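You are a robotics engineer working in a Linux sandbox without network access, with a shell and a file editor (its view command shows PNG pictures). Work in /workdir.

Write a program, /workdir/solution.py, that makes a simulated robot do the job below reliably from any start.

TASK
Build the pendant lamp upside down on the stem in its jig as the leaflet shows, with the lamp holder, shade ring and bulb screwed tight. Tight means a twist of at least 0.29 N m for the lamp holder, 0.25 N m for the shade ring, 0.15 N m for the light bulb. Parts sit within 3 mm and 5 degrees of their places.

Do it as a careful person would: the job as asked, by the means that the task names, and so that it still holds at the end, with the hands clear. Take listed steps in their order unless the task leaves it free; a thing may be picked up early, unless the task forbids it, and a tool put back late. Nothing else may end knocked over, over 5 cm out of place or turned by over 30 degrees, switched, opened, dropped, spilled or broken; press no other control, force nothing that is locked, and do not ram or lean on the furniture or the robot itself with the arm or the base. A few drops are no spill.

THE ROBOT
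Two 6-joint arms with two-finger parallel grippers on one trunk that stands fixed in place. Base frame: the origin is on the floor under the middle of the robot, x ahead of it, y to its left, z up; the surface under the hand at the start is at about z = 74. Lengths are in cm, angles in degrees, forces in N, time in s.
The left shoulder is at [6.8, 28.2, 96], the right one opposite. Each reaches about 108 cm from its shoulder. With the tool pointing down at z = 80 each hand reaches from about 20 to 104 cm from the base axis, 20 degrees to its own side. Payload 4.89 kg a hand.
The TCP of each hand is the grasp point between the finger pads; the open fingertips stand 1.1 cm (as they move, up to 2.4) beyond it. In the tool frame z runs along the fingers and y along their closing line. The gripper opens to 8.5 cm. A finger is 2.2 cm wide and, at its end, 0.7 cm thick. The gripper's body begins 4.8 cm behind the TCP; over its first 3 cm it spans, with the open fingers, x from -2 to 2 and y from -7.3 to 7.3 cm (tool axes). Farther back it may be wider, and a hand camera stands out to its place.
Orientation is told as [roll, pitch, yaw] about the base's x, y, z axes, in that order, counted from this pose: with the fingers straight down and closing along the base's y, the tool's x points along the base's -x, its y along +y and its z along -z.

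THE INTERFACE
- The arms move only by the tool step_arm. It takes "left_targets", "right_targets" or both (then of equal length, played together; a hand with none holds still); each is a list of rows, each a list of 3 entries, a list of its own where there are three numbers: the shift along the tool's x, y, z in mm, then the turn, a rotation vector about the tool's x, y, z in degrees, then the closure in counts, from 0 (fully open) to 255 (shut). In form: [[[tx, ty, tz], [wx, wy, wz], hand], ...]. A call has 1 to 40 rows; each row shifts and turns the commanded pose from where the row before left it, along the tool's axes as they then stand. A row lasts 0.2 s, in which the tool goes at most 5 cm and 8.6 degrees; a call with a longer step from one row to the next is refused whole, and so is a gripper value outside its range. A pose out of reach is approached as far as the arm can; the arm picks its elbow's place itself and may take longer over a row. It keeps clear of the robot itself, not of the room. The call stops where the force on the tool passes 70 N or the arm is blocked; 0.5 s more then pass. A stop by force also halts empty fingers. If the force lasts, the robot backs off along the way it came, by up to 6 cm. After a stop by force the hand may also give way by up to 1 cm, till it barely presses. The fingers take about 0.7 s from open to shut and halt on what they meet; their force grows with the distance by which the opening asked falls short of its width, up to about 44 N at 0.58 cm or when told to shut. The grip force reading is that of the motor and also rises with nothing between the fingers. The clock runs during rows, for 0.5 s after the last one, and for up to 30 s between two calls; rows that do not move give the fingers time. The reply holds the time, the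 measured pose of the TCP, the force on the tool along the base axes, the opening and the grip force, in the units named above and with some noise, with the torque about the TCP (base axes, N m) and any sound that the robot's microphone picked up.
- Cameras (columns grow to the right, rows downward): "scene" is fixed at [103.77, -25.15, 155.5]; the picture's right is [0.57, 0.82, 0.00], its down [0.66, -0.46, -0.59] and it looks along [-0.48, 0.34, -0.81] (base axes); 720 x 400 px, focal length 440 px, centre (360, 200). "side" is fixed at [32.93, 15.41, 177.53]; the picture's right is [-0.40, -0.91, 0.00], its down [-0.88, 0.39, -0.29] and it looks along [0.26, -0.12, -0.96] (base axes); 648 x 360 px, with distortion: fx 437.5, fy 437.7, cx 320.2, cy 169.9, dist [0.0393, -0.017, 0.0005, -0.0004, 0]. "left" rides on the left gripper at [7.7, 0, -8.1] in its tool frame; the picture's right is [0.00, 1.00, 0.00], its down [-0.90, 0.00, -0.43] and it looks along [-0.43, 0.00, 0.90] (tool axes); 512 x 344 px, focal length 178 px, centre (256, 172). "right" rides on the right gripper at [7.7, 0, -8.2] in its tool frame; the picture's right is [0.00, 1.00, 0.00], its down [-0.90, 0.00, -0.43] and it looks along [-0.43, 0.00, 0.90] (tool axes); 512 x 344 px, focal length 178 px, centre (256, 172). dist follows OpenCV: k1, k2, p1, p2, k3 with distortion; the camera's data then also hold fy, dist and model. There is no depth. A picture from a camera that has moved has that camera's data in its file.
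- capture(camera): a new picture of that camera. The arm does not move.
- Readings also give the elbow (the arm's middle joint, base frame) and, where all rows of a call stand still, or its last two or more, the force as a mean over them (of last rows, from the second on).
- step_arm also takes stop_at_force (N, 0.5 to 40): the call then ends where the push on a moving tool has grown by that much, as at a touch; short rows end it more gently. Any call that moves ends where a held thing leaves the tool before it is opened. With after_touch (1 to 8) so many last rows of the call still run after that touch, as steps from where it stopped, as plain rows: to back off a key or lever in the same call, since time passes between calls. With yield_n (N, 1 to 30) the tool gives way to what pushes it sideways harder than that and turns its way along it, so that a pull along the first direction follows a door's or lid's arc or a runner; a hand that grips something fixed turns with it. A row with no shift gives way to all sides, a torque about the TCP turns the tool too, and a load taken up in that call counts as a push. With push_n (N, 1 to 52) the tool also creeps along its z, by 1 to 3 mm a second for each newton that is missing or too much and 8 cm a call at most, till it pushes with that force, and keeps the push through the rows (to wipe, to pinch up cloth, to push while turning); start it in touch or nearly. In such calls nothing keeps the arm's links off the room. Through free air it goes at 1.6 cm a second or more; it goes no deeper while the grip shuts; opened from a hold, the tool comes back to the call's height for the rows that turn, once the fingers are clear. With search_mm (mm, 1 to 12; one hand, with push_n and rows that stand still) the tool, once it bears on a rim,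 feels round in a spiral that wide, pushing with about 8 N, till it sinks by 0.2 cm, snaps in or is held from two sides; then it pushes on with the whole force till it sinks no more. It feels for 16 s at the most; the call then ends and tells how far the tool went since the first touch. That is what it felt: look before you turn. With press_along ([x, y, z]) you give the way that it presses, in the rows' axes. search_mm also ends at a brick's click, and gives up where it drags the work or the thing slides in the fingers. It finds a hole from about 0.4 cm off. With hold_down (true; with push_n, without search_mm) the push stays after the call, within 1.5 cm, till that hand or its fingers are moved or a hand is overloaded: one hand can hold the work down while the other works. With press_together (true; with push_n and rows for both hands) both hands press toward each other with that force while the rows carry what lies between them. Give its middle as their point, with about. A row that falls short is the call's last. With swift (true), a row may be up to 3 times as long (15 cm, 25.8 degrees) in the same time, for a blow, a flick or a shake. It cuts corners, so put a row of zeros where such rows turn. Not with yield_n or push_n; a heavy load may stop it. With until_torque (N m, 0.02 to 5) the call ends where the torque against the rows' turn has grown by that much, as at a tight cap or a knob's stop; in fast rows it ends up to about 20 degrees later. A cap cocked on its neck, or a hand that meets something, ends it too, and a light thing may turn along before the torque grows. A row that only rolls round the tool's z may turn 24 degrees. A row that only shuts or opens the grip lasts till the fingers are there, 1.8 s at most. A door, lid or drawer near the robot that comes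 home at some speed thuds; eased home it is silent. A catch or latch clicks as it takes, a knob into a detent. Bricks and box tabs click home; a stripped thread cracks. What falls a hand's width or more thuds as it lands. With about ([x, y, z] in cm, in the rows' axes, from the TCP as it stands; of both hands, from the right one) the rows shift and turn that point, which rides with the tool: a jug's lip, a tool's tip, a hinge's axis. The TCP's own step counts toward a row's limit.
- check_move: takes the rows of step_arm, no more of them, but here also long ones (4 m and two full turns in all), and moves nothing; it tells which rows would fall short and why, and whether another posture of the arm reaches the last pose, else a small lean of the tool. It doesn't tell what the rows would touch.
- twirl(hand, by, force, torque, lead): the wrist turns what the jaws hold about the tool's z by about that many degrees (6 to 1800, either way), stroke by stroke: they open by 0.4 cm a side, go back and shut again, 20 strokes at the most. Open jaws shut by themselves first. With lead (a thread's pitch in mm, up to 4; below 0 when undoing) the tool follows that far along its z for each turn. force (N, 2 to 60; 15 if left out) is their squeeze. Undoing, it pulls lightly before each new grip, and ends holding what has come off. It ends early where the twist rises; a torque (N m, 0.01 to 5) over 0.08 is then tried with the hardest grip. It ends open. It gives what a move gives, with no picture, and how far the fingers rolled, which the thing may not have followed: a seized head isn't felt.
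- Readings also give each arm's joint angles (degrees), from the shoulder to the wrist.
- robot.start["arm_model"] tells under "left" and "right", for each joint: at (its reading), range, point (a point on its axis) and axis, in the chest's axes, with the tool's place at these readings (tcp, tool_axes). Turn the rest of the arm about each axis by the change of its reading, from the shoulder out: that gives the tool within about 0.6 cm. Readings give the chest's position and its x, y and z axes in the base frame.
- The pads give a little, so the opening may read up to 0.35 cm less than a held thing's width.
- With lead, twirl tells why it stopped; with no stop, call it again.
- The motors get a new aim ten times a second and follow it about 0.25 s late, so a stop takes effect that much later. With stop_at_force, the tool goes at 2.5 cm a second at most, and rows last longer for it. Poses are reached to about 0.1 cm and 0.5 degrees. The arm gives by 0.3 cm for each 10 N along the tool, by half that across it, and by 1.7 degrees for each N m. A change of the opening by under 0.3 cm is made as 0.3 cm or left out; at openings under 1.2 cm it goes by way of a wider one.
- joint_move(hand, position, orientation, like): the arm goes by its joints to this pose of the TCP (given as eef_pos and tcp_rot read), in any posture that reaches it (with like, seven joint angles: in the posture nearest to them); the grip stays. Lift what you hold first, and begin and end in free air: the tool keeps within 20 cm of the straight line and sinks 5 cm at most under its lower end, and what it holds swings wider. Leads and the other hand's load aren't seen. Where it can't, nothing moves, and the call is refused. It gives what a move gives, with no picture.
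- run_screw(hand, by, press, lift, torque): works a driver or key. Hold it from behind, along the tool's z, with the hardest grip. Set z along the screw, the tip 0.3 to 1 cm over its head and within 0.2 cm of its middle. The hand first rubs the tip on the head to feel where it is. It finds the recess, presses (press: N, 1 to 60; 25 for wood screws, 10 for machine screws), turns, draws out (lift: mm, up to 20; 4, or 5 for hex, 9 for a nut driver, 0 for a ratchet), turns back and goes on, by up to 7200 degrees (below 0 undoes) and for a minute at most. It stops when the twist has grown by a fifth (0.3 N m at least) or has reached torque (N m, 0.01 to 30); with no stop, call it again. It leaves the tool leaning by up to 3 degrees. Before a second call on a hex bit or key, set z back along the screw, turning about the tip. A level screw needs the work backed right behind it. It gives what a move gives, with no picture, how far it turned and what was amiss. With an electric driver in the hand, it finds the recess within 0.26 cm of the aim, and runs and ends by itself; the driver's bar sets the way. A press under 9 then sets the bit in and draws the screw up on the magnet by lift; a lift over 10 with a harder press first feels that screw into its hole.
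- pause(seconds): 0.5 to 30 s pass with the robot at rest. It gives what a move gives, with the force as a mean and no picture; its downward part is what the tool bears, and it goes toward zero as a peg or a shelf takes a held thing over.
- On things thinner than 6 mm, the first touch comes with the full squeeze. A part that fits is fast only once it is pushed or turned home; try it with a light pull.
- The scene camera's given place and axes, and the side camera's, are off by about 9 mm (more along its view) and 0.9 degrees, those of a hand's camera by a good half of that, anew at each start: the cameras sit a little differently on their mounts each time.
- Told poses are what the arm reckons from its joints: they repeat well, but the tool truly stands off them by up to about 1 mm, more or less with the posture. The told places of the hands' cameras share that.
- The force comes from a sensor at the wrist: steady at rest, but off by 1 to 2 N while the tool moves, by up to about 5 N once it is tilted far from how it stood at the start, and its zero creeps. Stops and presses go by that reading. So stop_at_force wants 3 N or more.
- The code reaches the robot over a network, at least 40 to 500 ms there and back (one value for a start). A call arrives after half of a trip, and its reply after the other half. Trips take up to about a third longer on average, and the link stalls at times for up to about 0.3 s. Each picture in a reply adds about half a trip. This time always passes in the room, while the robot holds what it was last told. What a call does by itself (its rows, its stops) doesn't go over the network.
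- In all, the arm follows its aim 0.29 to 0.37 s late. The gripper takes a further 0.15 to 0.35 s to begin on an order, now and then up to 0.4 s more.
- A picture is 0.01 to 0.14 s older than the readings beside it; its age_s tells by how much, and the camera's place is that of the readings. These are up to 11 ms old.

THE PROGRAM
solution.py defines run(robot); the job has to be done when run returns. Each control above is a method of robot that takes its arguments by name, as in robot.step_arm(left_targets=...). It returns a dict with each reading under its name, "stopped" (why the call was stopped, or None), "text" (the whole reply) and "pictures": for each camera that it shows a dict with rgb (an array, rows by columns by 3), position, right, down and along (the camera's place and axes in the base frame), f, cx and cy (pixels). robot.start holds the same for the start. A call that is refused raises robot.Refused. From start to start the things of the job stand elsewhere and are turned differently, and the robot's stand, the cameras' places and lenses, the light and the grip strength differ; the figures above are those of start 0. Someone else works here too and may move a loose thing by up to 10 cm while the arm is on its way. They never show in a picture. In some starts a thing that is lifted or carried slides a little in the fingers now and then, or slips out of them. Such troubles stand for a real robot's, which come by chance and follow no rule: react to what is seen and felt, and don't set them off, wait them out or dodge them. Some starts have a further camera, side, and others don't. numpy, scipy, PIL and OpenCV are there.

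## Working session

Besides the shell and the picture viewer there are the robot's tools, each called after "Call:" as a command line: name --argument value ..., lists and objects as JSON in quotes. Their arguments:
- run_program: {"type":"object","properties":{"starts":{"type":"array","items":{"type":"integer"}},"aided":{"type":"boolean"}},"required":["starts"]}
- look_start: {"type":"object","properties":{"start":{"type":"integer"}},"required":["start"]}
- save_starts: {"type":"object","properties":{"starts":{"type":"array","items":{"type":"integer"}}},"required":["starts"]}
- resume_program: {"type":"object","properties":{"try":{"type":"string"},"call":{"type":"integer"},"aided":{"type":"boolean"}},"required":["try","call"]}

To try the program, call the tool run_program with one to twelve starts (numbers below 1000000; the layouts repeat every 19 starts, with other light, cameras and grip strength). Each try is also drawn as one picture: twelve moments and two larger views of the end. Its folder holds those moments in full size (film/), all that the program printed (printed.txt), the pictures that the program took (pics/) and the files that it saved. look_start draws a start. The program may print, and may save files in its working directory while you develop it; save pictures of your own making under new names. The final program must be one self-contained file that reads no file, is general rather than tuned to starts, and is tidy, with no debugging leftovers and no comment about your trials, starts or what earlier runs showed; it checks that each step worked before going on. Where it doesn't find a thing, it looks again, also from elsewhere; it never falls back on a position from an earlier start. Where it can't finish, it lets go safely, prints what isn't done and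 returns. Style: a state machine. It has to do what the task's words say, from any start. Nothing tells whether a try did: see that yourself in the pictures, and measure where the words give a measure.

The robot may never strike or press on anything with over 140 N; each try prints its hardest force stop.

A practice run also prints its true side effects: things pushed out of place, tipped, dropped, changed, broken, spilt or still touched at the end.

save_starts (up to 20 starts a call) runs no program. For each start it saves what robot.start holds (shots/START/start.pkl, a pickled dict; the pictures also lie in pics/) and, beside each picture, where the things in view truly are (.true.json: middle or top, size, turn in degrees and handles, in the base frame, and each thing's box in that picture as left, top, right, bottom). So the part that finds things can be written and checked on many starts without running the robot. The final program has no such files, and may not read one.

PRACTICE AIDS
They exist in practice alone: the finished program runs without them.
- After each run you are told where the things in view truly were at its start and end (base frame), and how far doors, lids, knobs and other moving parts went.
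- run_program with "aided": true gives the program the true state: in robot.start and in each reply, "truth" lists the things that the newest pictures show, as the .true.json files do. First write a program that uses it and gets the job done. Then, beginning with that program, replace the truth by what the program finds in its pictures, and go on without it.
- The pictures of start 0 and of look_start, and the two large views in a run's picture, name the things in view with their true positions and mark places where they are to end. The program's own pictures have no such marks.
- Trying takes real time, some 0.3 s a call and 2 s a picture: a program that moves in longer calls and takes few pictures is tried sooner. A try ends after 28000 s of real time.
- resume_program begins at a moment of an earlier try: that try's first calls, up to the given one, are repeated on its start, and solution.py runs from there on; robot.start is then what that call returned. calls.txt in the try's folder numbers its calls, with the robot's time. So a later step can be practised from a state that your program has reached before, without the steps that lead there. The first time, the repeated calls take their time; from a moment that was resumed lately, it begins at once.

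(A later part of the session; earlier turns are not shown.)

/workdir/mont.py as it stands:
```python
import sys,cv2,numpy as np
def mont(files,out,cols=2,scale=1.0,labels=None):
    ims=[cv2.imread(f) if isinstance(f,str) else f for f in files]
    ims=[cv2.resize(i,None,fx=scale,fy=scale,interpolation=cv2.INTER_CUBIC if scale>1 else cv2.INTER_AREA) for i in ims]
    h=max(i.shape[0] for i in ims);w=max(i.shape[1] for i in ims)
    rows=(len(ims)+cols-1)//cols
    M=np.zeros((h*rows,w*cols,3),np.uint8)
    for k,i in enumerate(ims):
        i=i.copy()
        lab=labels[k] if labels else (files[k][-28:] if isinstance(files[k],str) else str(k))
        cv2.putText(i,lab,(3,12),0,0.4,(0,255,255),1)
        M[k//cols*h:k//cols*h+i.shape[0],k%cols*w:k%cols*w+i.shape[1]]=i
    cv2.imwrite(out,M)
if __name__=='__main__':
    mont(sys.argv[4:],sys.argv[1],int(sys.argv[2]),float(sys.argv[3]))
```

View /workdir/v/a.png

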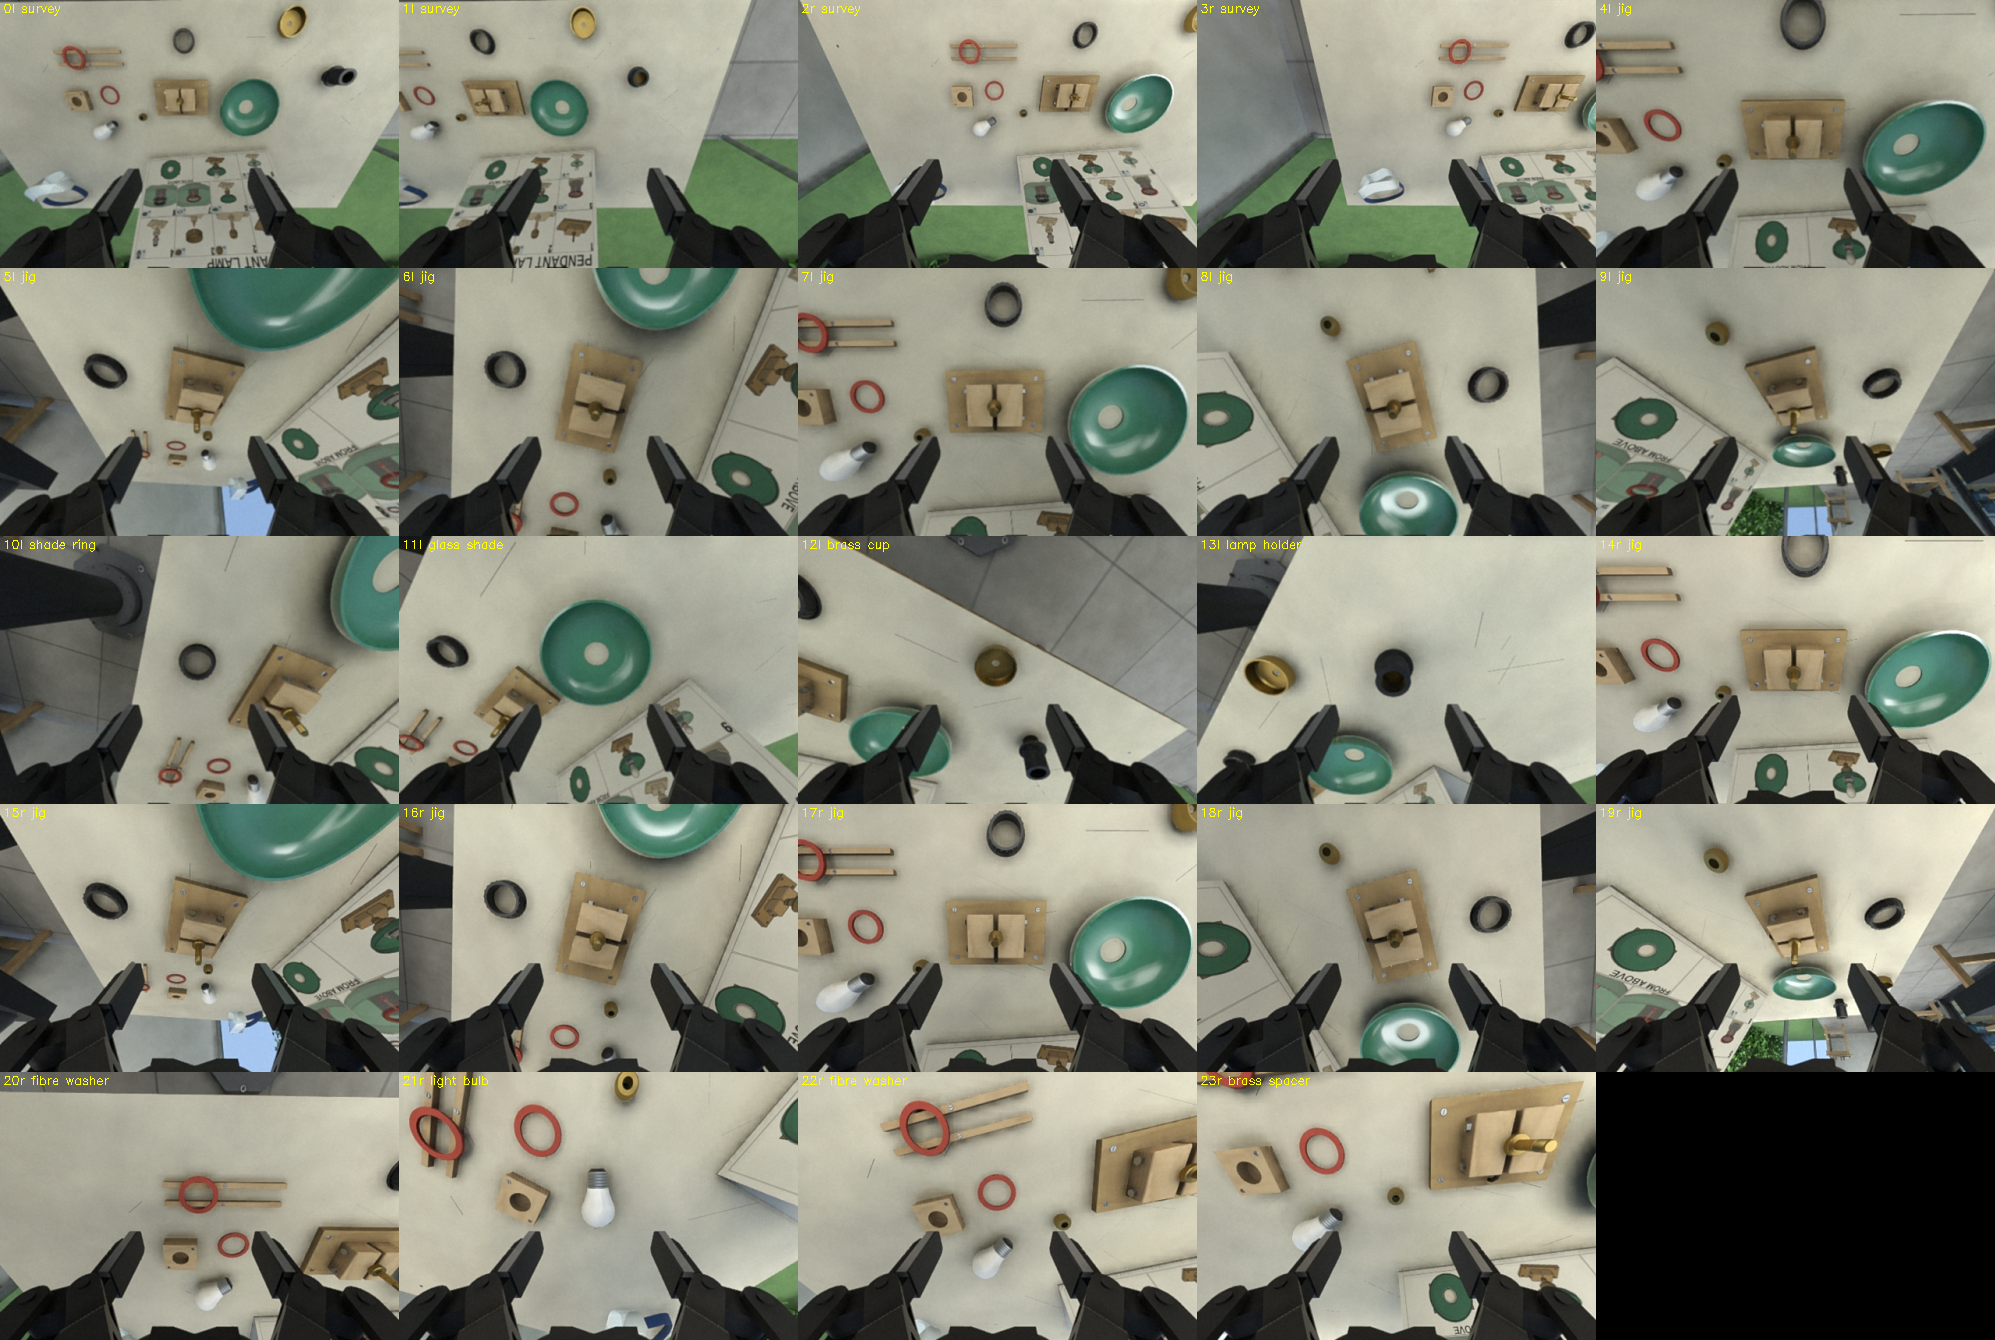

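```bash
mkdir -p /workdir/src && cd /workdir && cat > src/a_geometry.py <<'E'
"""Builds the pendant lamp upside down on the stem in its jig.

Lengths are in cm, angles in degrees, forces in N and torques in N m.
"""
import itertools
import math
from dataclasses import dataclass

import cv2
import numpy as np
from scipy.ndimage import map_coordinates
from scipy.spatial.transform import Rotation

# ------------------------------------------------------------------ geometry

X, Y, Z = np.eye(3)


def norm(v):
    return np.linalg.norm(v, axis=-1)


def unit(v):
    return v / np.maximum(norm(v), 1e-9)[..., None]


def turn(vector):
    """The rotation matrix of a rotation vector."""
    return Rotation.from_rotvec(vector, degrees=True).as_matrix()


def turn_vector(R):
    return Rotation.from_matrix(R).as_rotvec(degrees=True)


def angle(a, b):
    return math.degrees(math.atan2(norm(np.cross(a, b)), a @ b))


def swing(a, b):
    """The shortest rotation that takes the direction a to b."""
    return turn(unit(np.cross(a, b)) * angle(a, b))


def heading(degrees):
    return turn(Z * degrees) @ X


def grid(*axes):
    return np.stack(np.meshgrid(*axes, indexing='ij'), -1).reshape(-1, len(axes))


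class Pose:
    """A frame: its origin p and, as the columns of R, its axes."""

    def __init__(self, p=(0, 0, 0), R=np.eye(3)):
        self.p, self.R = np.array(p, float), R

    def __call__(self, points):
        return np.asarray(points) @ self.R.T + self.p

    def __matmul__(self, other):
        return Pose(self(other.p), self.R @ other.R)

    def local(self, points):
        return (points - self.p) @ self.R

    def inverse(self):
        return Pose(-self.p @ self.R, self.R.T)

    def shifted(self, by):
        return Pose(self.p + by, self.R)

    def turned(self, R, about):
        return Pose(about + R @ (self.p - about), R @ self.R)

    @property
    def axis(self):
        return self.R[:, 2]


class Lathe:
    """A solid of revolution about z; its section (r, z) runs anticlockwise."""

    def __init__(self, *section):
        self.start = np.array(section, float)
        self.run = np.roll(self.start, -1, 0) - self.start
        way = unit(self.run)
        sharp = (way * np.roll(way, 1, 0)).sum(1) < 0.87
        self.creases = self.start[sharp & (self.start[:, 0] > 0)]

    def hit(self, eye, rays):
        """How far each ray from eye goes before it meets the solid."""
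        (r, z), (dr, dz) = self.start.T, self.run.T
        rise = np.where(abs(rays[:, 2:]) < 1e-6, 1e-6, rays[:, 2:])
        t0, dt = (z - eye[2]) / rise, dz / rise
        flat, out = (rays[:, :2] ** 2).sum(1)[:, None], (rays[:, :2] @ eye[:2])[:, None]
        a = flat * dt ** 2 - dr ** 2
        b = (out + flat * t0) * dt - r * dr
        c = eye[:2] @ eye[:2] + (2 * out + flat * t0) * t0 - r ** 2
        with np.errstate(invalid='ignore', divide='ignore'):
            s = (-b + np.sqrt(b * b - a * c) * np.array([1, -1])[:, None, None]) / a
            t = t0 + s * dt
        return np.where((s >= 0) & (s <= 1) & (t > 0), t, np.inf).min((0, 2))

    def edges(self, eye, spacing):
        """Points and tangents of the creases and of the limb as seen from eye."""
        rows = []
        for r, z in self.creases:
            count = max(12, int(2 * np.pi * r / spacing))
            for a in np.arange(count) * 2 * np.pi / count:
                rows.append((r, z, a, 0, 0, 1))
        bearing, away = math.atan2(eye[1], eye[0]), math.hypot(*eye[:2])
        for (r, z), (dr, dz) in zip(self.start, self.run):
            slack = dz * r - dr * (z - eye[2])
            if dz > 0 and abs(slack) < dz * away:
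                count = max(1, int(math.hypot(dr, dz) / spacing))
                for side, s in itertools.product((1, -1), (np.arange(count) + 0.5) / count):
                    rows.append((r + s * dr, z + s * dz, bearing + side * math.acos(slack / dz / away), dr, dz, 0))
        r, z, a, dr, dz, da = np.array(rows).reshape(-1, 6).T
        cos, sin = np.cos(a), np.sin(a)
        return np.c_[r * cos, r * sin, z], np.c_[dr * cos - da * sin, dr * sin + da * cos, dz]

    def distance(self, points):
        """Signed distance from the surface."""
        q = np.c_[norm(points[:, :2]), points[:, 2]][:, None] - self.start
        s = np.clip((q * self.run).sum(2) / (self.run ** 2).sum(1), 0, 1)
        gap = norm(q - s[..., None] * self.run).min(1)
        dr, dz = self.run.T
        crossed = ((q[..., 1] < 0) != (q[..., 1] < dz)) & ((q[..., 0] * dz < q[..., 1] * dr) == (dz > 0))
        return np.where(crossed.sum(1) % 2, -gap, gap)

    def skin(self, spacing):
        """Points spread over the surface."""
        rings = []
        for start, run in zip(self.start, self.run):
            for s in np.arange(0, 1, 1 / math.ceil(norm(run) / spacing)):
                r, z = start + s * run
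                a = np.linspace(0, 2 * np.pi, math.ceil(2 * np.pi * r / spacing) + 1, endpoint=False)
                rings.append(np.c_[r * np.cos(a), r * np.sin(a), np.full(len(a), z)])
        return np.concatenate(rings)


class Box:
    """A block, given by its spans along x, y and z."""

    def __init__(self, *spans):
        self.low, self.high = np.sort(np.array(spans, float), 1).T

    def hit(self, eye, rays):
        rays = np.where(abs(rays) < 1e-9, 1e-9, rays)
        a, b = (self.low - eye) / rays, (self.high - eye) / rays
        near, far = np.minimum(a, b).max(1), np.maximum(a, b).min(1)
        return np.where((near <= far) & (near > 0), near, np.inf)

    def edges(self, eye, spacing):
        size, shares, tangents = self.high - self.low, [], []
        for axis, corner in itertools.product(range(3), itertools.product((0, 1), repeat=2)):
            count = max(1, int(size[axis] / spacing))
            shares += [np.insert(np.array(corner, float), axis, (i + 1) / (count + 1)) for i in range(count)]
            tangents += [np.eye(3)[axis]] * count
        return self.low + np.array(shares) * size, np.array(tangents)

    def distance(self, points):
        q = np.maximum(self.low - points, points - self.high)
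        return norm(np.maximum(q, 0)) + np.minimum(q.max(1), 0)

    def skin(self, spacing):
        points = grid(*(np.linspace(a, b, math.ceil((b - a) / spacing) + 1) for a, b in zip(self.low, self.high)))
        return points[self.distance(points) > -1e-6]


class Shape:
    """Solids that are fixed to each other."""

    def __init__(self, name, colour, *solids):
        self.name, self.colour, self.solids = name, colour, solids
        self.skin = np.concatenate([solid.skin(0.8) for solid in solids])
        self.middle = (self.skin.min(0) + self.skin.max(0)) / 2
        self.reach = norm(self.skin - self.middle).max()
        self.radius, self.height = norm(self.skin[:, :2]).max(), self.skin[:, 2].max()


@dataclass(eq=False)
class Body:
    """A shape in a place; match tells how well the pictures bear that place out (0 to 1)."""
    shape: Shape
    pose: Pose
    match: float = 1.0

    @property
    def middle(self):
        return self.pose(self.shape.middle)

    @property
    def skin(self):
        return self.pose(self.shape.skin)

    def hit(self, eye, rays):
        depth = np.full(len(rays), np.inf)
        near = norm(np.cross(rays, self.middle - eye)) < self.shape.reach + 0.1
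        if near.any():
            eye, rays = self.pose.local(eye), rays[near] @ self.pose.R
            depth[near] = np.min([solid.hit(eye, rays) for solid in self.shape.solids], 0)
        return depth

    def clearance(self, points, enough=3.0):
        """The least distance of the points from the body, as far as it is under enough."""
        points = self.pose.local(points[norm(points - self.middle) < self.shape.reach + enough])
        return min([enough] + [solid.distance(points).min() for solid in self.shape.solids if len(points)])

E
cat > src/b_shapes.py <<'E'

# -------------------------------------------------------------------- things

GLOBE_RADIUS, GLOBE_Z = 2.26, 5.52
SPACER = Shape('spacer', 'brass', Lathe((0.5, 0), (0.95, 0), (1.18, 0.3), (1.18, 1.3), (0.95, 1.8), (0.5, 1.8)))
CUP = Shape('cup', 'brass', Lathe((0.52, 0), (2.87, 0), (2.87, 2), (2.69, 2), (2.69, 0.25), (0.52, 0.25)))
HOLDER = Shape('lamp holder', 'black', Lathe(
    (0, 0), (1.56, 0), (1.56, 1.2), (2.1, 1.3), (2.1, 2), (2.59, 2), (2.59, 2.3), (1.93, 2.3), (1.93, 6),
    (1.35, 6), (1.35, 3.5), (0, 3.5)))
WASHER = Shape('washer', 'red', Lathe((2, 0), (2.75, 0), (2.75, 0.4), (2, 0.4)))
SHADE = Shape('shade', 'green', Lathe(
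    (2.06, 0), (4, 0), (6.3, 0.5), (7.5, 1.3), (7.85, 2.3), (8.17, 3.6), (7.88, 3.6), (7.5, 2.4), (7.15, 1.5),
    (6.1, 0.8), (4, 0.3), (2.06, 0.3)))
RING = Shape('shade ring', 'black', Lathe((2, 0), (2.73, 0), (2.73, 0.15), (2.43, 0.15), (2.43, 1.5), (2, 1.5)))
BULB = Shape('bulb', 'white', Lathe(
    (0, 0), (0.77, 0), (1.28, 0.5), (1.32, 2.39), (1.47, 3), (1.66, 3.7),
    *((GLOBE_RADIUS * math.cos(a), GLOBE_Z + GLOBE_RADIUS * math.sin(a)) for a in np.radians(range(-30, 90, 15))),
    (0, GLOBE_Z + GLOBE_RADIUS)))
JIG = Shape('jig', 'wood', Box((-5, 5), (-7.5, 7.5), (0, 1.15)),
            Box((-2.96, 2.96), (0.32, 3.86), (1.15, 3.7)), Box((-2.96, 2.96), (-0.32, -3.86), (1.15, 3.7)),
            Lathe((0, 3.9), (0.98, 3.9), (0.98, 4.6), (0.47, 4.6), (0.47, 7.55), (0, 7.55)))
STAND = Shape('bulb stand', 'wood', Box((-2.78, 2.78), (-2.78, 2.78), (0, 1.75)))
RAILS = Shape('rails', 'wood', Box((1.04, 1.79), (-8.5, 8.5), (0, 0.8)), Box((-1.04, -1.79), (-8.5, 8.5), (0, 0.8)))


def fingertip(gap):
    """How far the fingertips stand beyond the TCP at this opening."""
    return math.sqrt(5.715 ** 2 - (gap / 2 - 0.5) ** 2) - 3.248


def gripper(gap):
    """The hand at this opening, in the tool frame."""
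    tip, pad = fingertip(gap), gap / 2
    solids = [Lathe((0, -13), (3.8, -13), (3.8, -8), (2.5, -6.3), (0, -6.3))]
    for side in (1, -1):
        solids += [Box((-1.1, 1.1), (side * pad, side * (pad + 0.75)), (tip - 3.8, tip)),
                   Box((-1.4, 1.4), (side * (pad + 0.3), side * (pad + 1.6)), (tip - 4.2, tip - 2.4)),
                   Box((-2, 2), (side * pad, side * (pad + 3.1)), (tip - 6, tip - 3.9)),
                   Box((-2, 2), (side * 1.0, side * (pad * 0.6 + 4.6)), (-9.5, tip - 6))]
    return Shape('gripper', 'black', *solids)

E
cat > src/c_vision.py <<'E'

# -------------------------------------------------------------------- vision

MOUNT = Pose((7.66, 0, -8.1), Rotation.from_euler('zyx', [90, -25.5, 0], degrees=True).as_matrix())


def ramp(value, zero, one):
    return np.clip((value - zero) / (one - zero), 0, 1)


def sample(image, uv):
    return map_coordinates(image, [uv[..., 1], uv[..., 0]], order=1, mode='nearest')


class View:
    """A picture of a hand's camera, with the pose of the tool that carried it."""

    def __init__(self, picture, hand):
        self.hand, self.f = hand, picture['f']
        self.centre = np.array([picture['cx'], picture['cy']]) - 0.5
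        axes = Rotation.from_matrix(np.column_stack([picture[k] for k in ('right', 'down', 'along')])).as_matrix()
        self.tool = Pose(hand.measured.p, axes @ MOUNT.R.T)
        self.fingers = Body(gripper(hand.gap), self.tool)
        self.rgb = picture['rgb'].astype(np.float32)
        self.size = np.array(self.rgb.shape[1::-1])
        self.like = self.colours()

    @property
    def camera(self):
        return self.tool @ self.hand.mount

    def pixels(self, points, camera=None):
        q = (camera or self.camera).local(points)
        return q[..., :2] / np.maximum(q[..., 2:], 0.1) * self.f + self.centre

    def rays(self, uv):
        return unit(np.c_[(uv - self.centre) / self.f, np.ones(len(uv))] @ self.camera.R.T)

    def on_plane(self, uv, z):
        rays, eye = self.rays(uv), self.camera.p
        return eye + rays * ((z - eye[2]) / np.minimum(rays[:, 2:], -0.05))

    def colours(self):
        """For each material, how much each pixel looks like it (0 to 1), judged against the table."""
        log = np.log(cv2.GaussianBlur(self.rgb, (0, 0), 0.6) + 6)
        tone = np.dstack([log[..., 1], log[..., 0] - log[..., 1], log[..., 1] - log[..., 2]])
        uv = grid(np.arange(0, self.size[0], 4), np.arange(0, self.size[1] * 3 // 5, 4))
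        spots = self.on_plane(uv, 74)
        some = tone[uv[:, 1], uv[:, 0]][(spots[:, 0] > 41) & (spots[:, 0] < 85) & (abs(spots[:, 1]) < 55)]
        some = some[some[:, 0] > np.median(some[:, 0]) - 0.1]
        votes = (abs(some[::20, None, 1:] - some[:, 1:]).max(2) < 0.03)
        table = np.median(some[votes[votes.sum(1).argmax()]], 0)
        tone -= table
        bare = ((abs(tone[..., 1:]).max(2) < 0.05) & (tone[..., 0] > -0.4)).astype(np.float32)
        small = cv2.resize(np.dstack([tone * bare[..., None], bare]), None, fx=0.125, fy=0.125, interpolation=cv2.INTER_AREA)
        small = cv2.GaussianBlur(small, (0, 0), 2.5)
        tone -= cv2.resize(small[..., :3] / (small[..., 3:] + 0.01), tuple(self.size))
        self.tone = tone
        light, red, yellow = np.moveaxis(tone, 2, 0)
        return {'wood': ramp(red + yellow, 0.1, 0.25)}


@dataclass
class Outline:
    """The edges of a body that a view shows; rim marks those that border on the background."""
    points: np.ndarray
    uv: np.ndarray
    normals: np.ndarray
    rim: np.ndarray


def outline(view, body, others):
    eye = view.camera.p
    spacing = max(0.2, 3 * norm(body.middle - eye) / view.f, body.shape.reach / 20)
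    points, tangents = map(np.concatenate, zip(*(s.edges(body.pose.local(eye), spacing) for s in body.shape.solids)))
    uv = view.pixels(body.pose(points))
    normals = unit(view.pixels(body.pose(points + 0.01 * tangents)) - uv)[:, ::-1] * [1, -1]
    away = norm(body.pose(points) - eye)
    shown = ((uv > 4) & (uv < view.size - 5)).all(1) & (body.hit(eye, view.rays(uv)) > away - 0.1)
    points, uv, normals, away = points[shown], uv[shown], normals[shown], away[shown]
    ahead, behind = (np.isfinite(body.hit(eye, view.rays(uv + s * normals))) for s in (0.7, -0.7))
    normals[ahead] *= -1
    rays = view.rays(np.r_[uv + 2.5 * normals, uv - 2.5 * normals])
    cover = np.min([other.hit(eye, rays) for other in others] + [view.fingers.hit(eye, rays) - 9], 0)
    free = cover.reshape(2, -1).min(0) > away
    return Outline(points[free], uv[free], normals[free], (ahead != behind)[free])


def find_edges(view, line, colour, reach):
    """Where the picture has an edge within reach (pixels) of each outline point, and how sure it is."""
    steps = np.arange(-reach - 2, reach + 2.01, 0.25)
    uv = line.uv[:, None] + steps[:, None] * line.normals[:, None]
    along = line.normals[:, None, ::-1] * [1, -1]
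    rgb = np.stack([sum(sample(view.rgb[..., c], uv + s * along) for s in (-1, 0, 1)) for c in range(3)], -1) / 3
    like = sample(view.like[colour], uv)
    slope, steps = norm(rgb[:, 11:-5] - rgb[:, 5:-11]), steps[8:-8]
    cue = np.where(line.rim[:, None], ramp(like[:, :-16] - like[:, 16:], 0.05, 0.6), reach < 4)
    peak = (slope >= np.roll(slope, 1, 1)) & (slope > np.roll(slope, -1, 1))
    peak[:, [0, -1]] = False
    worth = peak * cue * np.sqrt(slope) * np.exp(-(steps / reach) ** 2)
    rows, best = np.arange(len(uv)), worth.argmax(1).clip(1, len(steps) - 2)
    a, b, c = (slope[rows, best + i] for i in (-1, 0, 1))
    offset = steps[best] + 0.125 * np.clip((a - c) / np.minimum(a - 2 * b + c, -1e-6), -2, 2)
    return line.uv + offset[:, None] * line.normals, (peak * cue)[rows, best] * ramp(b, 6, 30)


def fit(views, shape, place, spread, others, reaches, adjust=lambda x: None):
    """The parameters x at which place(x) lays the shape's edges on those in the views.

    spread is how far each is expected to lie from zero; adjust(x) may move the cameras too.
    """
    spread = np.array(spread, float)
    x = np.zeros(len(spread))
    for reach in reaches:
        adjust(x)
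        lines = [outline(view, Body(shape, place(x)), others) for view in views]
        found = [find_edges(view, line, shape.colour, reach) for view, line in zip(views, lines)]
        sure = np.concatenate([s for _, s in found])

        def misses(x):
            adjust(x)
            pose = place(x)
            return np.concatenate([((view.pixels(pose(line.points)) - uv) * line.normals).sum(1)
                                   for view, line, (uv, _) in zip(views, lines, found)])

        miss = misses(x)
        slopes = np.stack([(misses(x + step) - miss) / 1e-3 for step in np.eye(len(x)) * 1e-3], 1)
        step = np.zeros(len(x))
        for scale in (1, 0.5, 0.3, 0.25):
            weight = sure / (1 + ((miss + slopes @ step) / (scale * reach)) ** 2) / max(1, reach / 2) ** 2
            step = -np.linalg.solve(slopes.T * weight @ slopes + np.diag(spread ** -2),
                                    slopes.T * weight @ miss + x / spread ** 2)
        x = x + step
    miss = misses(x)
    return x, float(np.mean(ramp(sure, 0.1, 0.5) * ramp(abs(miss), 1.2, 0.6))) if len(miss) else 0.0

E
cat > dev/data.py <<'E'
import sys,glob,pickle,types; sys.path[:0]=['/workdir','/workdir/dev']
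for f in sorted(glob.glob('/workdir/src/[abc]_*.py')): exec(compile(open(f).read(),f,'exec'))
from mont import mont
class FH:
    def __init__(s): s.mount=MOUNT
def load(st):
    d=pickle.load(open(glob.glob(f'/workdir/runs/01[45]_start{st}/data.pkl')[0],'rb')); H={'left':FH(),'right':FH()}; V=[]
    for l in d['log']:
        h=H[l['hand']]; h.measured=Pose(*l['pose']); h.gap=l['gap']; v=View(l['pic'],h); v.tag=l['tag']; v.side=l['hand']; v.pic=l['pic']; V.append(v)
    return H,V,d['truth']
def draw(v,bodies,others=(),sc=3,crop=True,img=None,pad=12):
    im=cv2.resize((v.rgb if img is None else img).astype(np.uint8)[...,::-1],None,fx=sc,fy=sc,interpolation=cv2.INTER_CUBIC); U=[]
    for b in bodies:
        o=outline(v,b,[x for x in others if x is not b])
        for u,r in zip(o.uv,o.rim): cv2.circle(im,tuple(np.round((u+.5)*sc-.5).astype(int)),1,(255,0,255) if r else (255,255,0),-1); U.append(u)
    if crop and U:
        U=np.array(U); lo=np.maximum(U.min(0)-pad,0).astype(int)*sc; hi=(U.max(0)+pad).astype(int)*sc; im=im[lo[1]:hi[1],lo[0]:hi[0]]
    return im
JY=[5,-5,5,-5,0,-5,0,-5,-15,5,-5,-5,0,-10,-5,-5,0,-5,0]
E
cat > dev/cal1.py <<'E'
from data import *
import time
out={}
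for st in range(19,38):
    H,V,T=load(st); out[st]={}
    for s,h in H.items():
        vs=[v for v in V if v.side==s and v.tag=='jig']; t0=time.time()
        def adjust(x): h.mount=MOUNT@Pose(x[4:7],turn(x[7:10]))
        place=lambda x:Pose(np.array([62.5,JY[st%19]-.6,74])+x[:3],turn(Z*x[3]))
        x,m=fit(vs,JIG,place,[2,2,1,5,.7,.7,.7,1,1,1],[],(18,12,8,5,3,2,1.5,1.5),adjust)
        out[st][s]=(x,place(x).p); print(st,s[0],np.round(place(x).p,2),np.round(x[3:],2),round(m,2),round(time.time()-t0,1))
    if st==21: mont([draw(v,[Body(JIG,place(x))]) for v in vs],'v/a.png',3)
pickle.dump(out,open('dev/cal1.pkl','wb'))
E
python3 dev/cal1.py
```

```text
19 l [61.96  4.97 74.02] [ 0.3  -0.52  0.21 -0.12 -0.62  0.26  0.3 ] 0.92 0.7
19 r [61.99  5.   74.01] [ 0.15 -0.13 -0.1   1.23  0.4   0.95  0.04] 0.9 0.7
20 l [61.99 -4.99 73.99] [-0.21 -0.13 -0.12 -0.1   0.13 -0.56 -0.2 ] 0.87 0.7
20 r [61.97 -5.02 74.02] [-0.07 -0.31  0.27  0.07  0.12 -0.41  0.78] 0.91 0.7
21 l [62.    5.07 73.92] [-0.16  0.54 -0.3   0.54  0.46 -0.53  0.46] 0.82 0.7
21 r [62.03  4.97 74.07] [ 0.17  0.11  0.27  0.81 -0.33 -0.07 -0.15] 0.88 0.7
22 l [61.97 -4.98 74.04] [ 0.32 -0.11  0.18  0.1   0.14  0.33 -0.09] 0.86 0.7
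22 r [61.98 -5.01 74.03] [ 0.06 -0.2  -0.27 -0.76  0.36  0.07  0.05] 0.9 0.7
23 l [6.198e+01 1.000e-02 7.399e+01] [ 0.12 -0.18 -0.27 -0.1  -0.29  0.13 -0.03] 0.89 0.7
23 r [6.200e+01 4.000e-02 7.397e+01] [ 0.21 -0.03  0.3  -0.07  0.2   0.08  0.07] 0.86 0.7
24 l [62.07 -4.91 74.  ] [-0.09  0.05  0.24  0.56  0.07  0.22  0.3 ] 0.87 0.6
24 r [61.99 -4.96 73.98] [ 0.17  0.03 -0.31 -0.4   0.31  0.02 -0.21] 0.87 0.7
25 l [6.202e+01 3.000e-02 7.394e+01] [ 0.19 -0.06 -0.32 -0.13 -0.04 -0.38  0.  ] 0.8 0.7
25 r [61.99  0.1  74.11] [ 0.14  0.03  0.46 -0.35 -0.19  0.29 -0.04] 0.88 0.7
26 l [61.98 -4.93 74.01] [ 0.14  0.15 -0.23  0.37  0.19 -0.5  -0.24] 0.85 0.7
26 r [61.98 -5.   73.97] [-0.09  0.25 -0.37  0.05 -0.31  0.34  0.54] 0.82 0.7
27 l [ 61.99 -15.    74.07] [ 0.09  0.28  0.57  0.48  0.25  0.25 -0.1 ] 0.86 0.7
27 r [ 61.99 -14.97  73.96] [ 0.37  0.08 -0.29  0.01 -0.16  0.33 -0.07] 0.9 0.7
28 l [61.95  5.06 73.97] [ 0.05  0.12  0.26 -0.69  0.06 -0.08  0.13] 0.89 0.7
28 r [61.99  5.01 74.04] [ 0.02  0.53  0.02 -0.96 -0.22  0.19 -0.09] 0.92 0.7
29 l [62.05 -5.01 74.02] [ 0.23 -0.33 -0.03 -0.41  0.08  0.19  0.04] 0.92 0.7
29 r [62.05 -5.06 74.09] [ 0.07  0.66  0.49 -0.4  -0.33  0.65 -0.73] 0.9 0.7
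30 l [61.94 -4.98 74.01] [-0.06 -0.22 -0.11  0.49 -0.39 -0.07  0.31] 0.9 0.7
30 r [61.96 -4.92 73.93] [ 0.1  -0.1  -0.26  0.09  0.46  0.32  0.  ] 0.89 0.7
31 l [ 6.200e+01 -5.000e-02  7.403e+01] [ 0.2  -0.03 -0.16  0.24  0.45  0.49 -0.13] 0.87 0.7
31 r [6.191e+01 6.000e-02 7.395e+01] [ 0.3   0.3  -0.38 -0.09  0.1   0.17 -0.09] 0.89 0.7
32 l [62.01 -9.94 74.03] [-0.21  0.08 -0.02 -0.81 -0.28  0.13  0.35] 0.86 0.7
32 r [ 62.08 -10.01  74.08] [ 0.04  0.29  0.65 -0.35  0.53  0.21 -0.24] 0.93 0.7
33 l [62.03 -4.96 74.04] [-0.08  0.04 -0.25 -0.71 -0.3   0.47  0.03] 0.86 0.7
33 r [62.01 -5.   74.  ] [-0.06  0.6   0.17 -0.08  0.18 -0.29  0.31] 0.84 0.7
34 l [62.01 -4.98 73.99] [ 0.26 -0.13 -0.25 -0.14  0.36 -0.24 -0.06] 0.89 0.7
34 r [62.   -4.98 73.93] [ 0.22 -0.26 -0.    0.37  0.03  0.42 -0.21] 0.81 0.7
35 l [ 6.204e+01 -1.000e-02  7.407e+01] [-0.18 -0.44  0.14 -1.   -0.39  0.01 -0.25] 0.89 0.7
35 r [6.204e+01 6.000e-02 7.395e+01] [ 0.2  -0.03 -0.76  0.69  0.21  0.58 -0.18] 0.9 0.7
36 l [62.02 -5.   73.98] [-0.17 -0.17  0.22  0.05 -0.21 -0.02  0.13] 0.89 0.7
36 r [62.07 -4.99 74.06] [-0.02  0.11  0.35 -0.49  0.22  0.3   0.13] 0.9 0.7
37 l [ 6.203e+01 -1.000e-02  7.403e+01] [-0.02 -0.23  0.31 -0.2   0.15  0.26 -0.12] 0.88 0.7
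37 r [ 6.192e+01 -2.000e-02  7.398e+01] [ 0.01 -0.38 -0.01  1.12  0.13 -0.3   0.02] 0.82 0.7
```

```bash
cd /workdir && cat > dev/stats.py <<'E'
from data import *
np.set_printoptions(suppress=True,precision=2,linewidth=160)
C=pickle.load(open('dev/cal1.pkl','rb'))
SH={'brass spacer':SPACER,'brass cup':CUP,'fibre washer':WASHER,'glass shade':SHADE,'lamp holder':HOLDER,'shade ring':RING,'light bulb':BULB}
def setup(st):
    H,V,T=load(st)
    for s,h in H.items(): x=C[st][s][0]; h.mount=MOUNT@Pose(x[4:7],turn(x[7:10]))
    j=np.array([62,JY[st%19],74.]); B=[Body(JIG,Pose(j)),Body(STAND,Pose(j+[0,-30,0])),Body(RAILS,Pose(j+[-10.5,-23.5,0]))]
    for t in T:
        if t['name'] in SH:
            s=SH[t['name']]; R=turn(Z*t['yaw'])@turn(Y*t['tilt'])
            b=Body(s,Pose(np.array(t['centre'])-R@s.middle,R)); b.t=t; B.append(b)
    return H,V,B
if __name__=='__main__':
    H,V,B=setup(21)
    print([(b.t['yaw'],b.t['tilt']) for b in B[3:]])
    ims=[]
    for i in (7,21,22,3):
        v=V[i]; im=draw(v,B,B,2,False)
        uv=grid(np.arange(512),np.arange(344)); m=np.isfinite(v.fingers.hit(v.camera.p,v.rays(uv))).reshape(512,344).T.astype(np.uint8)
        cv2.drawContours(im,cv2.findContours(cv2.resize(m,None,fx=2,fy=2),cv2.RETR_LIST,cv2.CHAIN_APPROX_NONE)[0],-1,(0,255,255),1); ims.append(im)
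    mont(ims,'v/a.png',2)
E
python3 dev/stats.py
```

```text
[(71.0, 0), (86.0, 0), (-91.0, 0), (-96.0, 0), (163.0, 0), (152.0, 0), (-86.0, 0), (120.0, 80)]
```

View /workdir/v/a.png

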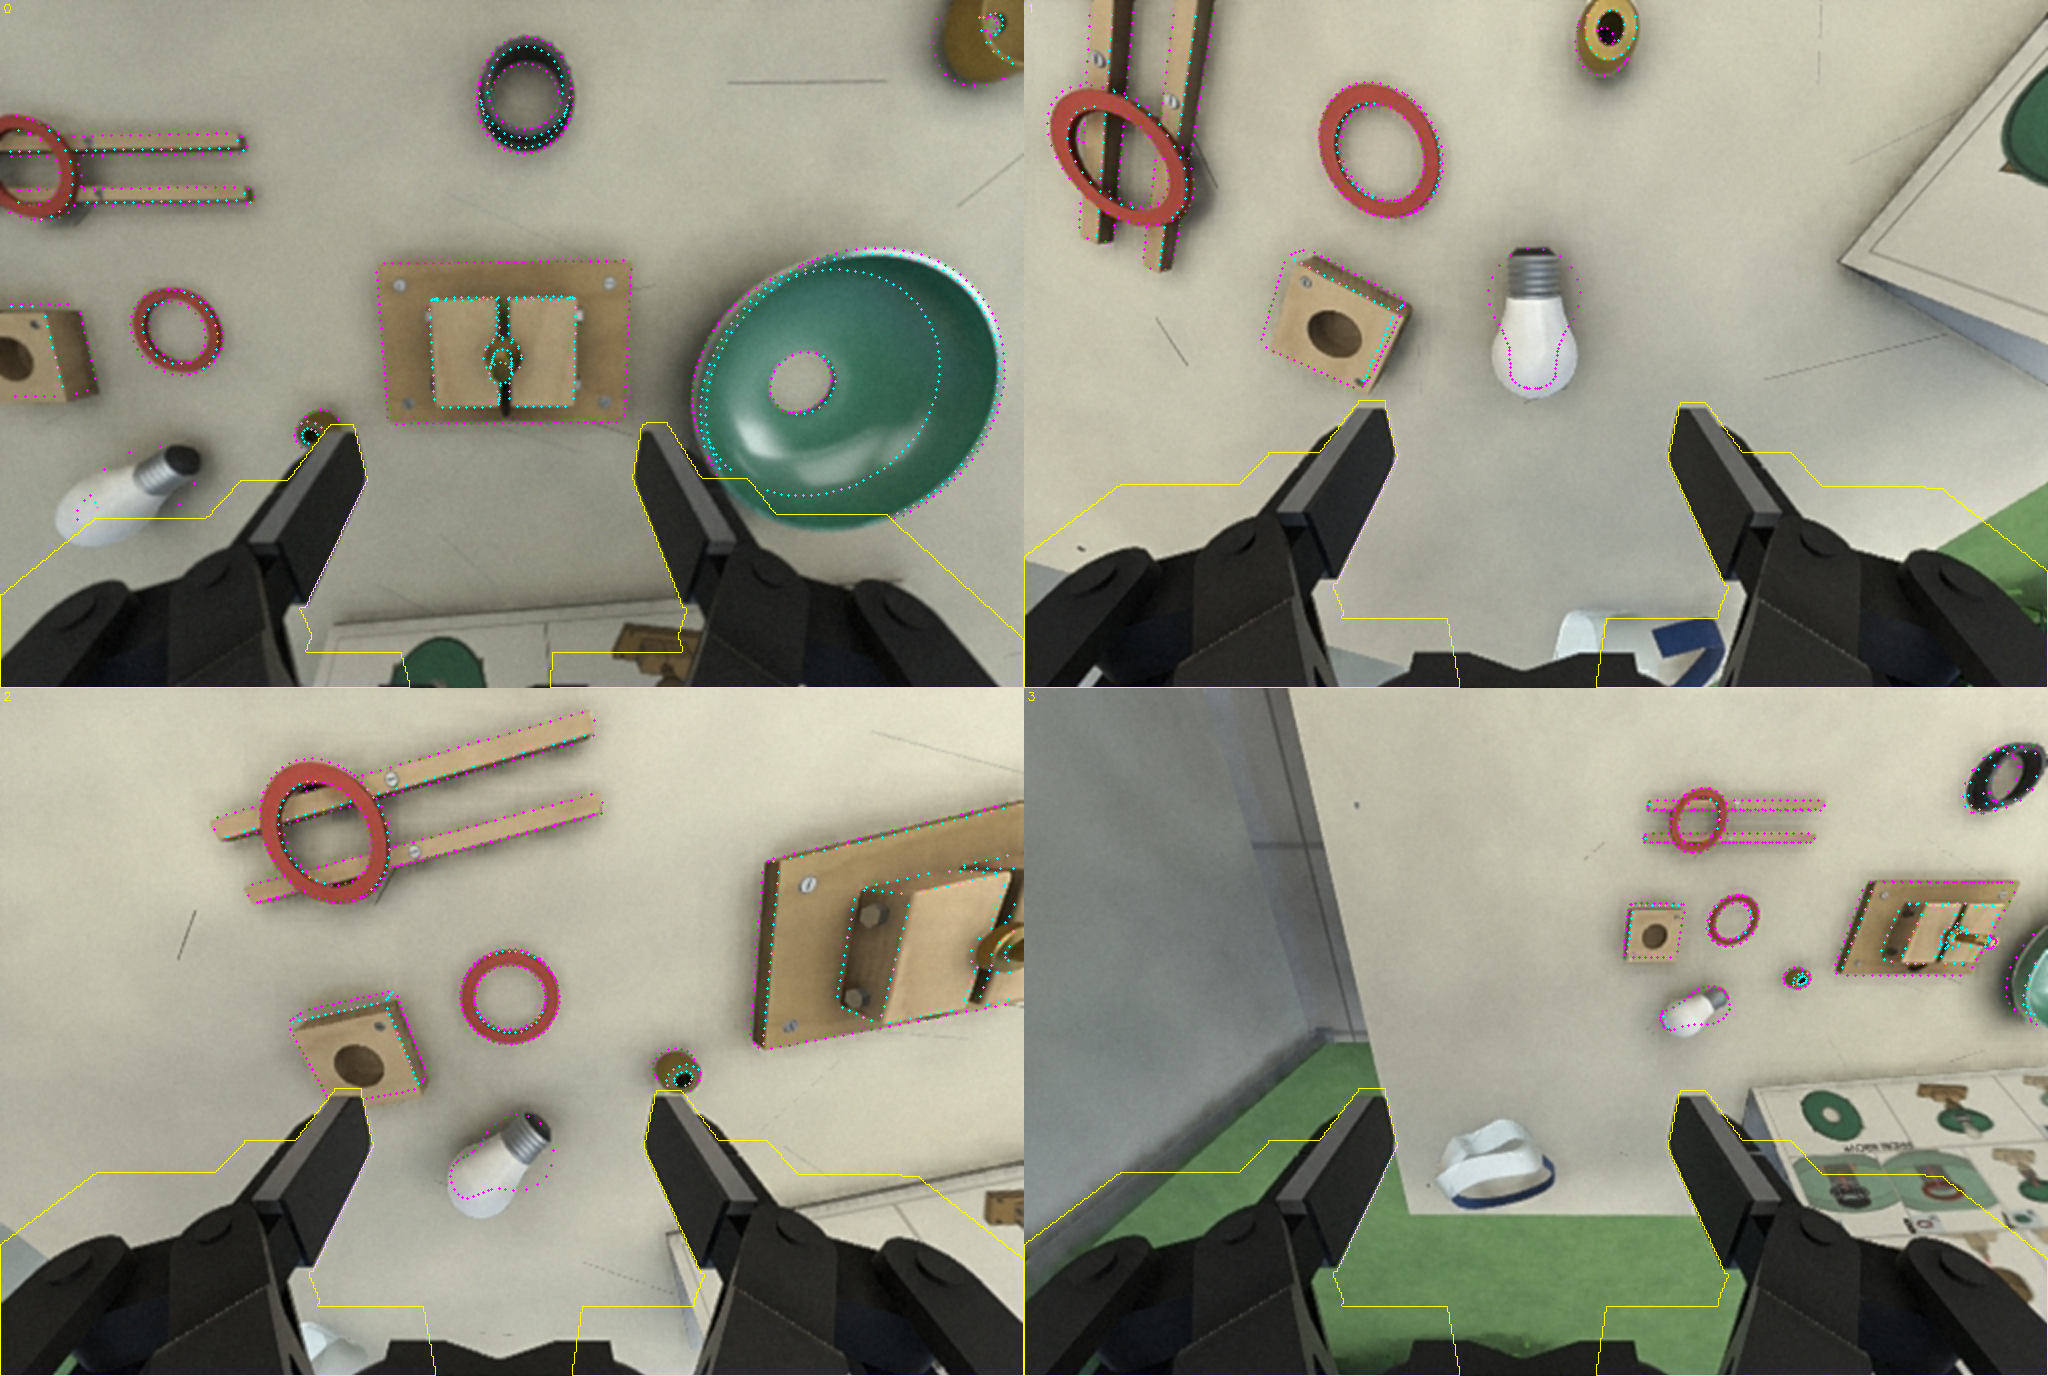

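```bash
cd /workdir && sed -i "s|R=turn(Z\*t\['yaw'\])@turn(Y\*t\['tilt'\])|R=turn(Z*(t['yaw']+180*(s is BULB)))@turn(Y*t['tilt'])|; s|j+\[0,-30,0\]|j+[.45,-30,0]|" dev/stats.py && cat > dev/stats2.py <<'E'
from stats import *
S={}
for st in range(19,38):
    H,V,B=setup(st)
    for v in V:
        if v.tag=='jig': continue
        uv=grid(np.arange(0,512),np.arange(0,344)); rays=v.rays(uv); eye=v.camera.p
        D=np.stack([b.hit(eye,rays) for b in B]+[v.fingers.hit(eye,rays)]); idx=np.where(np.isfinite(D.min(0)),D.argmin(0),-1).reshape(512,344).T
        G=v.on_plane(uv,74).reshape(512,344,3).transpose(1,0,2)
        for k,b in enumerate(B):
            if hasattr(b,'t') and b.shape is WASHER and b.t['tilt']>2: continue
            if norm(b.middle-eye)>48: continue
            m=cv2.erode((idx==k).astype(np.uint8),np.ones((3,3)))>0
            if b.shape is BULB:
                P=b.pose.local(eye+rays*np.where(np.isfinite(D[k]),D[k],0)[:,None])[:,2].reshape(512,344).T
                S.setdefault('cap',[]).append(v.tone[m&(P<2.3)]); m&=P>2.6
            S.setdefault(b.shape.name,[]).append(v.tone[m])
        m=(cv2.erode((idx<0).astype(np.uint8),np.ones((5,5)))>0)&(G[...,0]>42)&(G[...,0]<76)&(abs(G[...,1]-JY[st%19]+5)<50)
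        near=cv2.dilate((idx>=0).astype(np.uint8),np.ones((15,15)))>0
        S.setdefault('table',[]).append(v.tone[m&~near][::7]); S.setdefault('halo',[]).append(v.tone[m&near])
S={k:np.concatenate(v) for k,v in S.items()}; pickle.dump(S,open('dev/tones.pkl','wb'))
ims=[];lab=[]
for k,t in S.items():
    print(k,len(t),np.percentile(t,[2,10,50,90,98],axis=0).T.round(2).tolist())
    row=[]
    for a,b,ra,rb in ((1,2,(-1.2,1.2),(-.8,1.2)),(2,0,(-.8,1.2),(-2.4,.6))):
        h=np.histogram2d(t[:,b],t[:,a],240,[rb,ra])[0][::-1]; im=cv2.applyColorMap((np.log1p(h)/np.log1p(h.max())*255).astype(np.uint8),cv2.COLORMAP_INFERNO)
        for x in np.arange(-1,1.3,.5): u=int((x-ra[0])/(ra[1]-ra[0])*240); cv2.line(im,(u,0),(u,239),(255,255,255) if abs(x)<.01 else (70,70,70))
        for x in np.arange(-2,1.3,.5): u=239-int((x-rb[0])/(rb[1]-rb[0])*240); cv2.line(im,(0,u),(239,u),(255,255,255) if abs(x)<.01 else (70,70,70))
        row.append(im)
    ims.append(np.hstack(row)); lab.append(k+' yellow/red; light/yellow')
mont(ims,'v/a.png',4,1,lab)
E
time python3 dev/stats2.py
```

```text
jig 1058976 [[-1.19, -0.83, -0.34, -0.09, -0.0], [0.05, 0.09, 0.13, 0.16, 0.21], [0.05, 0.12, 0.2, 0.26, 0.47]]
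spacer 23283 [[-2.14, -1.25, -0.73, -0.34, -0.01], [0.02, 0.06, 0.14, 0.19, 0.26], [0.18, 0.25, 0.42, 0.57, 0.74]]
cup 184251 [[-1.75, -1.42, -0.75, -0.09, 0.14], [0.04, 0.09, 0.15, 0.26, 0.33], [0.15, 0.32, 0.47, 0.9, 1.17]]
washer 96255 [[-1.42, -0.96, -0.82, -0.71, -0.55], [0.31, 0.51, 0.68, 0.73, 0.76], [0.01, 0.03, 0.06, 0.09, 0.16]]
shade 725111 [[-0.85, -0.68, -0.37, -0.13, 0.14], [-0.7, -0.62, -0.51, -0.21, -0.09], [-0.06, -0.02, 0.06, 0.13, 0.17]]
lamp holder 119930 [[-2.62, -2.02, -1.44, -0.92, -0.44], [-0.12, -0.09, -0.03, 0.12, 0.19], [-0.22, -0.17, -0.08, 0.37, 0.64]]
cap 23690 [[-1.09, -0.57, -0.15, 0.02, 0.17], [-0.08, -0.06, -0.0, 0.02, 0.1], [-0.15, -0.11, -0.0, 0.04, 0.14]]
bulb 106871 [[-0.72, -0.32, 0.13, 0.27, 0.32], [-0.06, -0.04, -0.02, 0.01, 0.04], [-0.12, -0.1, -0.05, 0.03, 0.07]]
table 1568363 [[-0.11, -0.02, 0.01, 0.04, 0.05], [-0.01, -0.01, -0.0, 0.01, 0.01], [-0.01, -0.01, -0.0, 0.01, 0.01]]
halo 1980318 [[-0.65, -0.25, -0.04, 0.03, 0.05], [-0.02, -0.01, 0.0, 0.02, 0.03], [-0.02, -0.01, 0.0, 0.03, 0.05]]
bulb stand 179574 [[-1.14, -0.85, -0.13, -0.02, 0.03], [0.07, 0.09, 0.11, 0.16, 0.19], [0.08, 0.12, 0.15, 0.24, 0.29]]
rails 155317 [[-1.12, -0.82, -0.14, -0.02, 0.01], [0.04, 0.08, 0.11, 0.15, 0.19], [0.03, 0.11, 0.14, 0.18, 0.26]]
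shade ring 70545 [[-2.03, -1.79, -1.33, -0.84, -0.6], [-0.09, -0.06, -0.02, 0.02, 0.05], [-0.17, -0.12, -0.05, 0.03, 0.08]]
real	1m38.414s
user	2m25.576s
sys	0m1.595s
```

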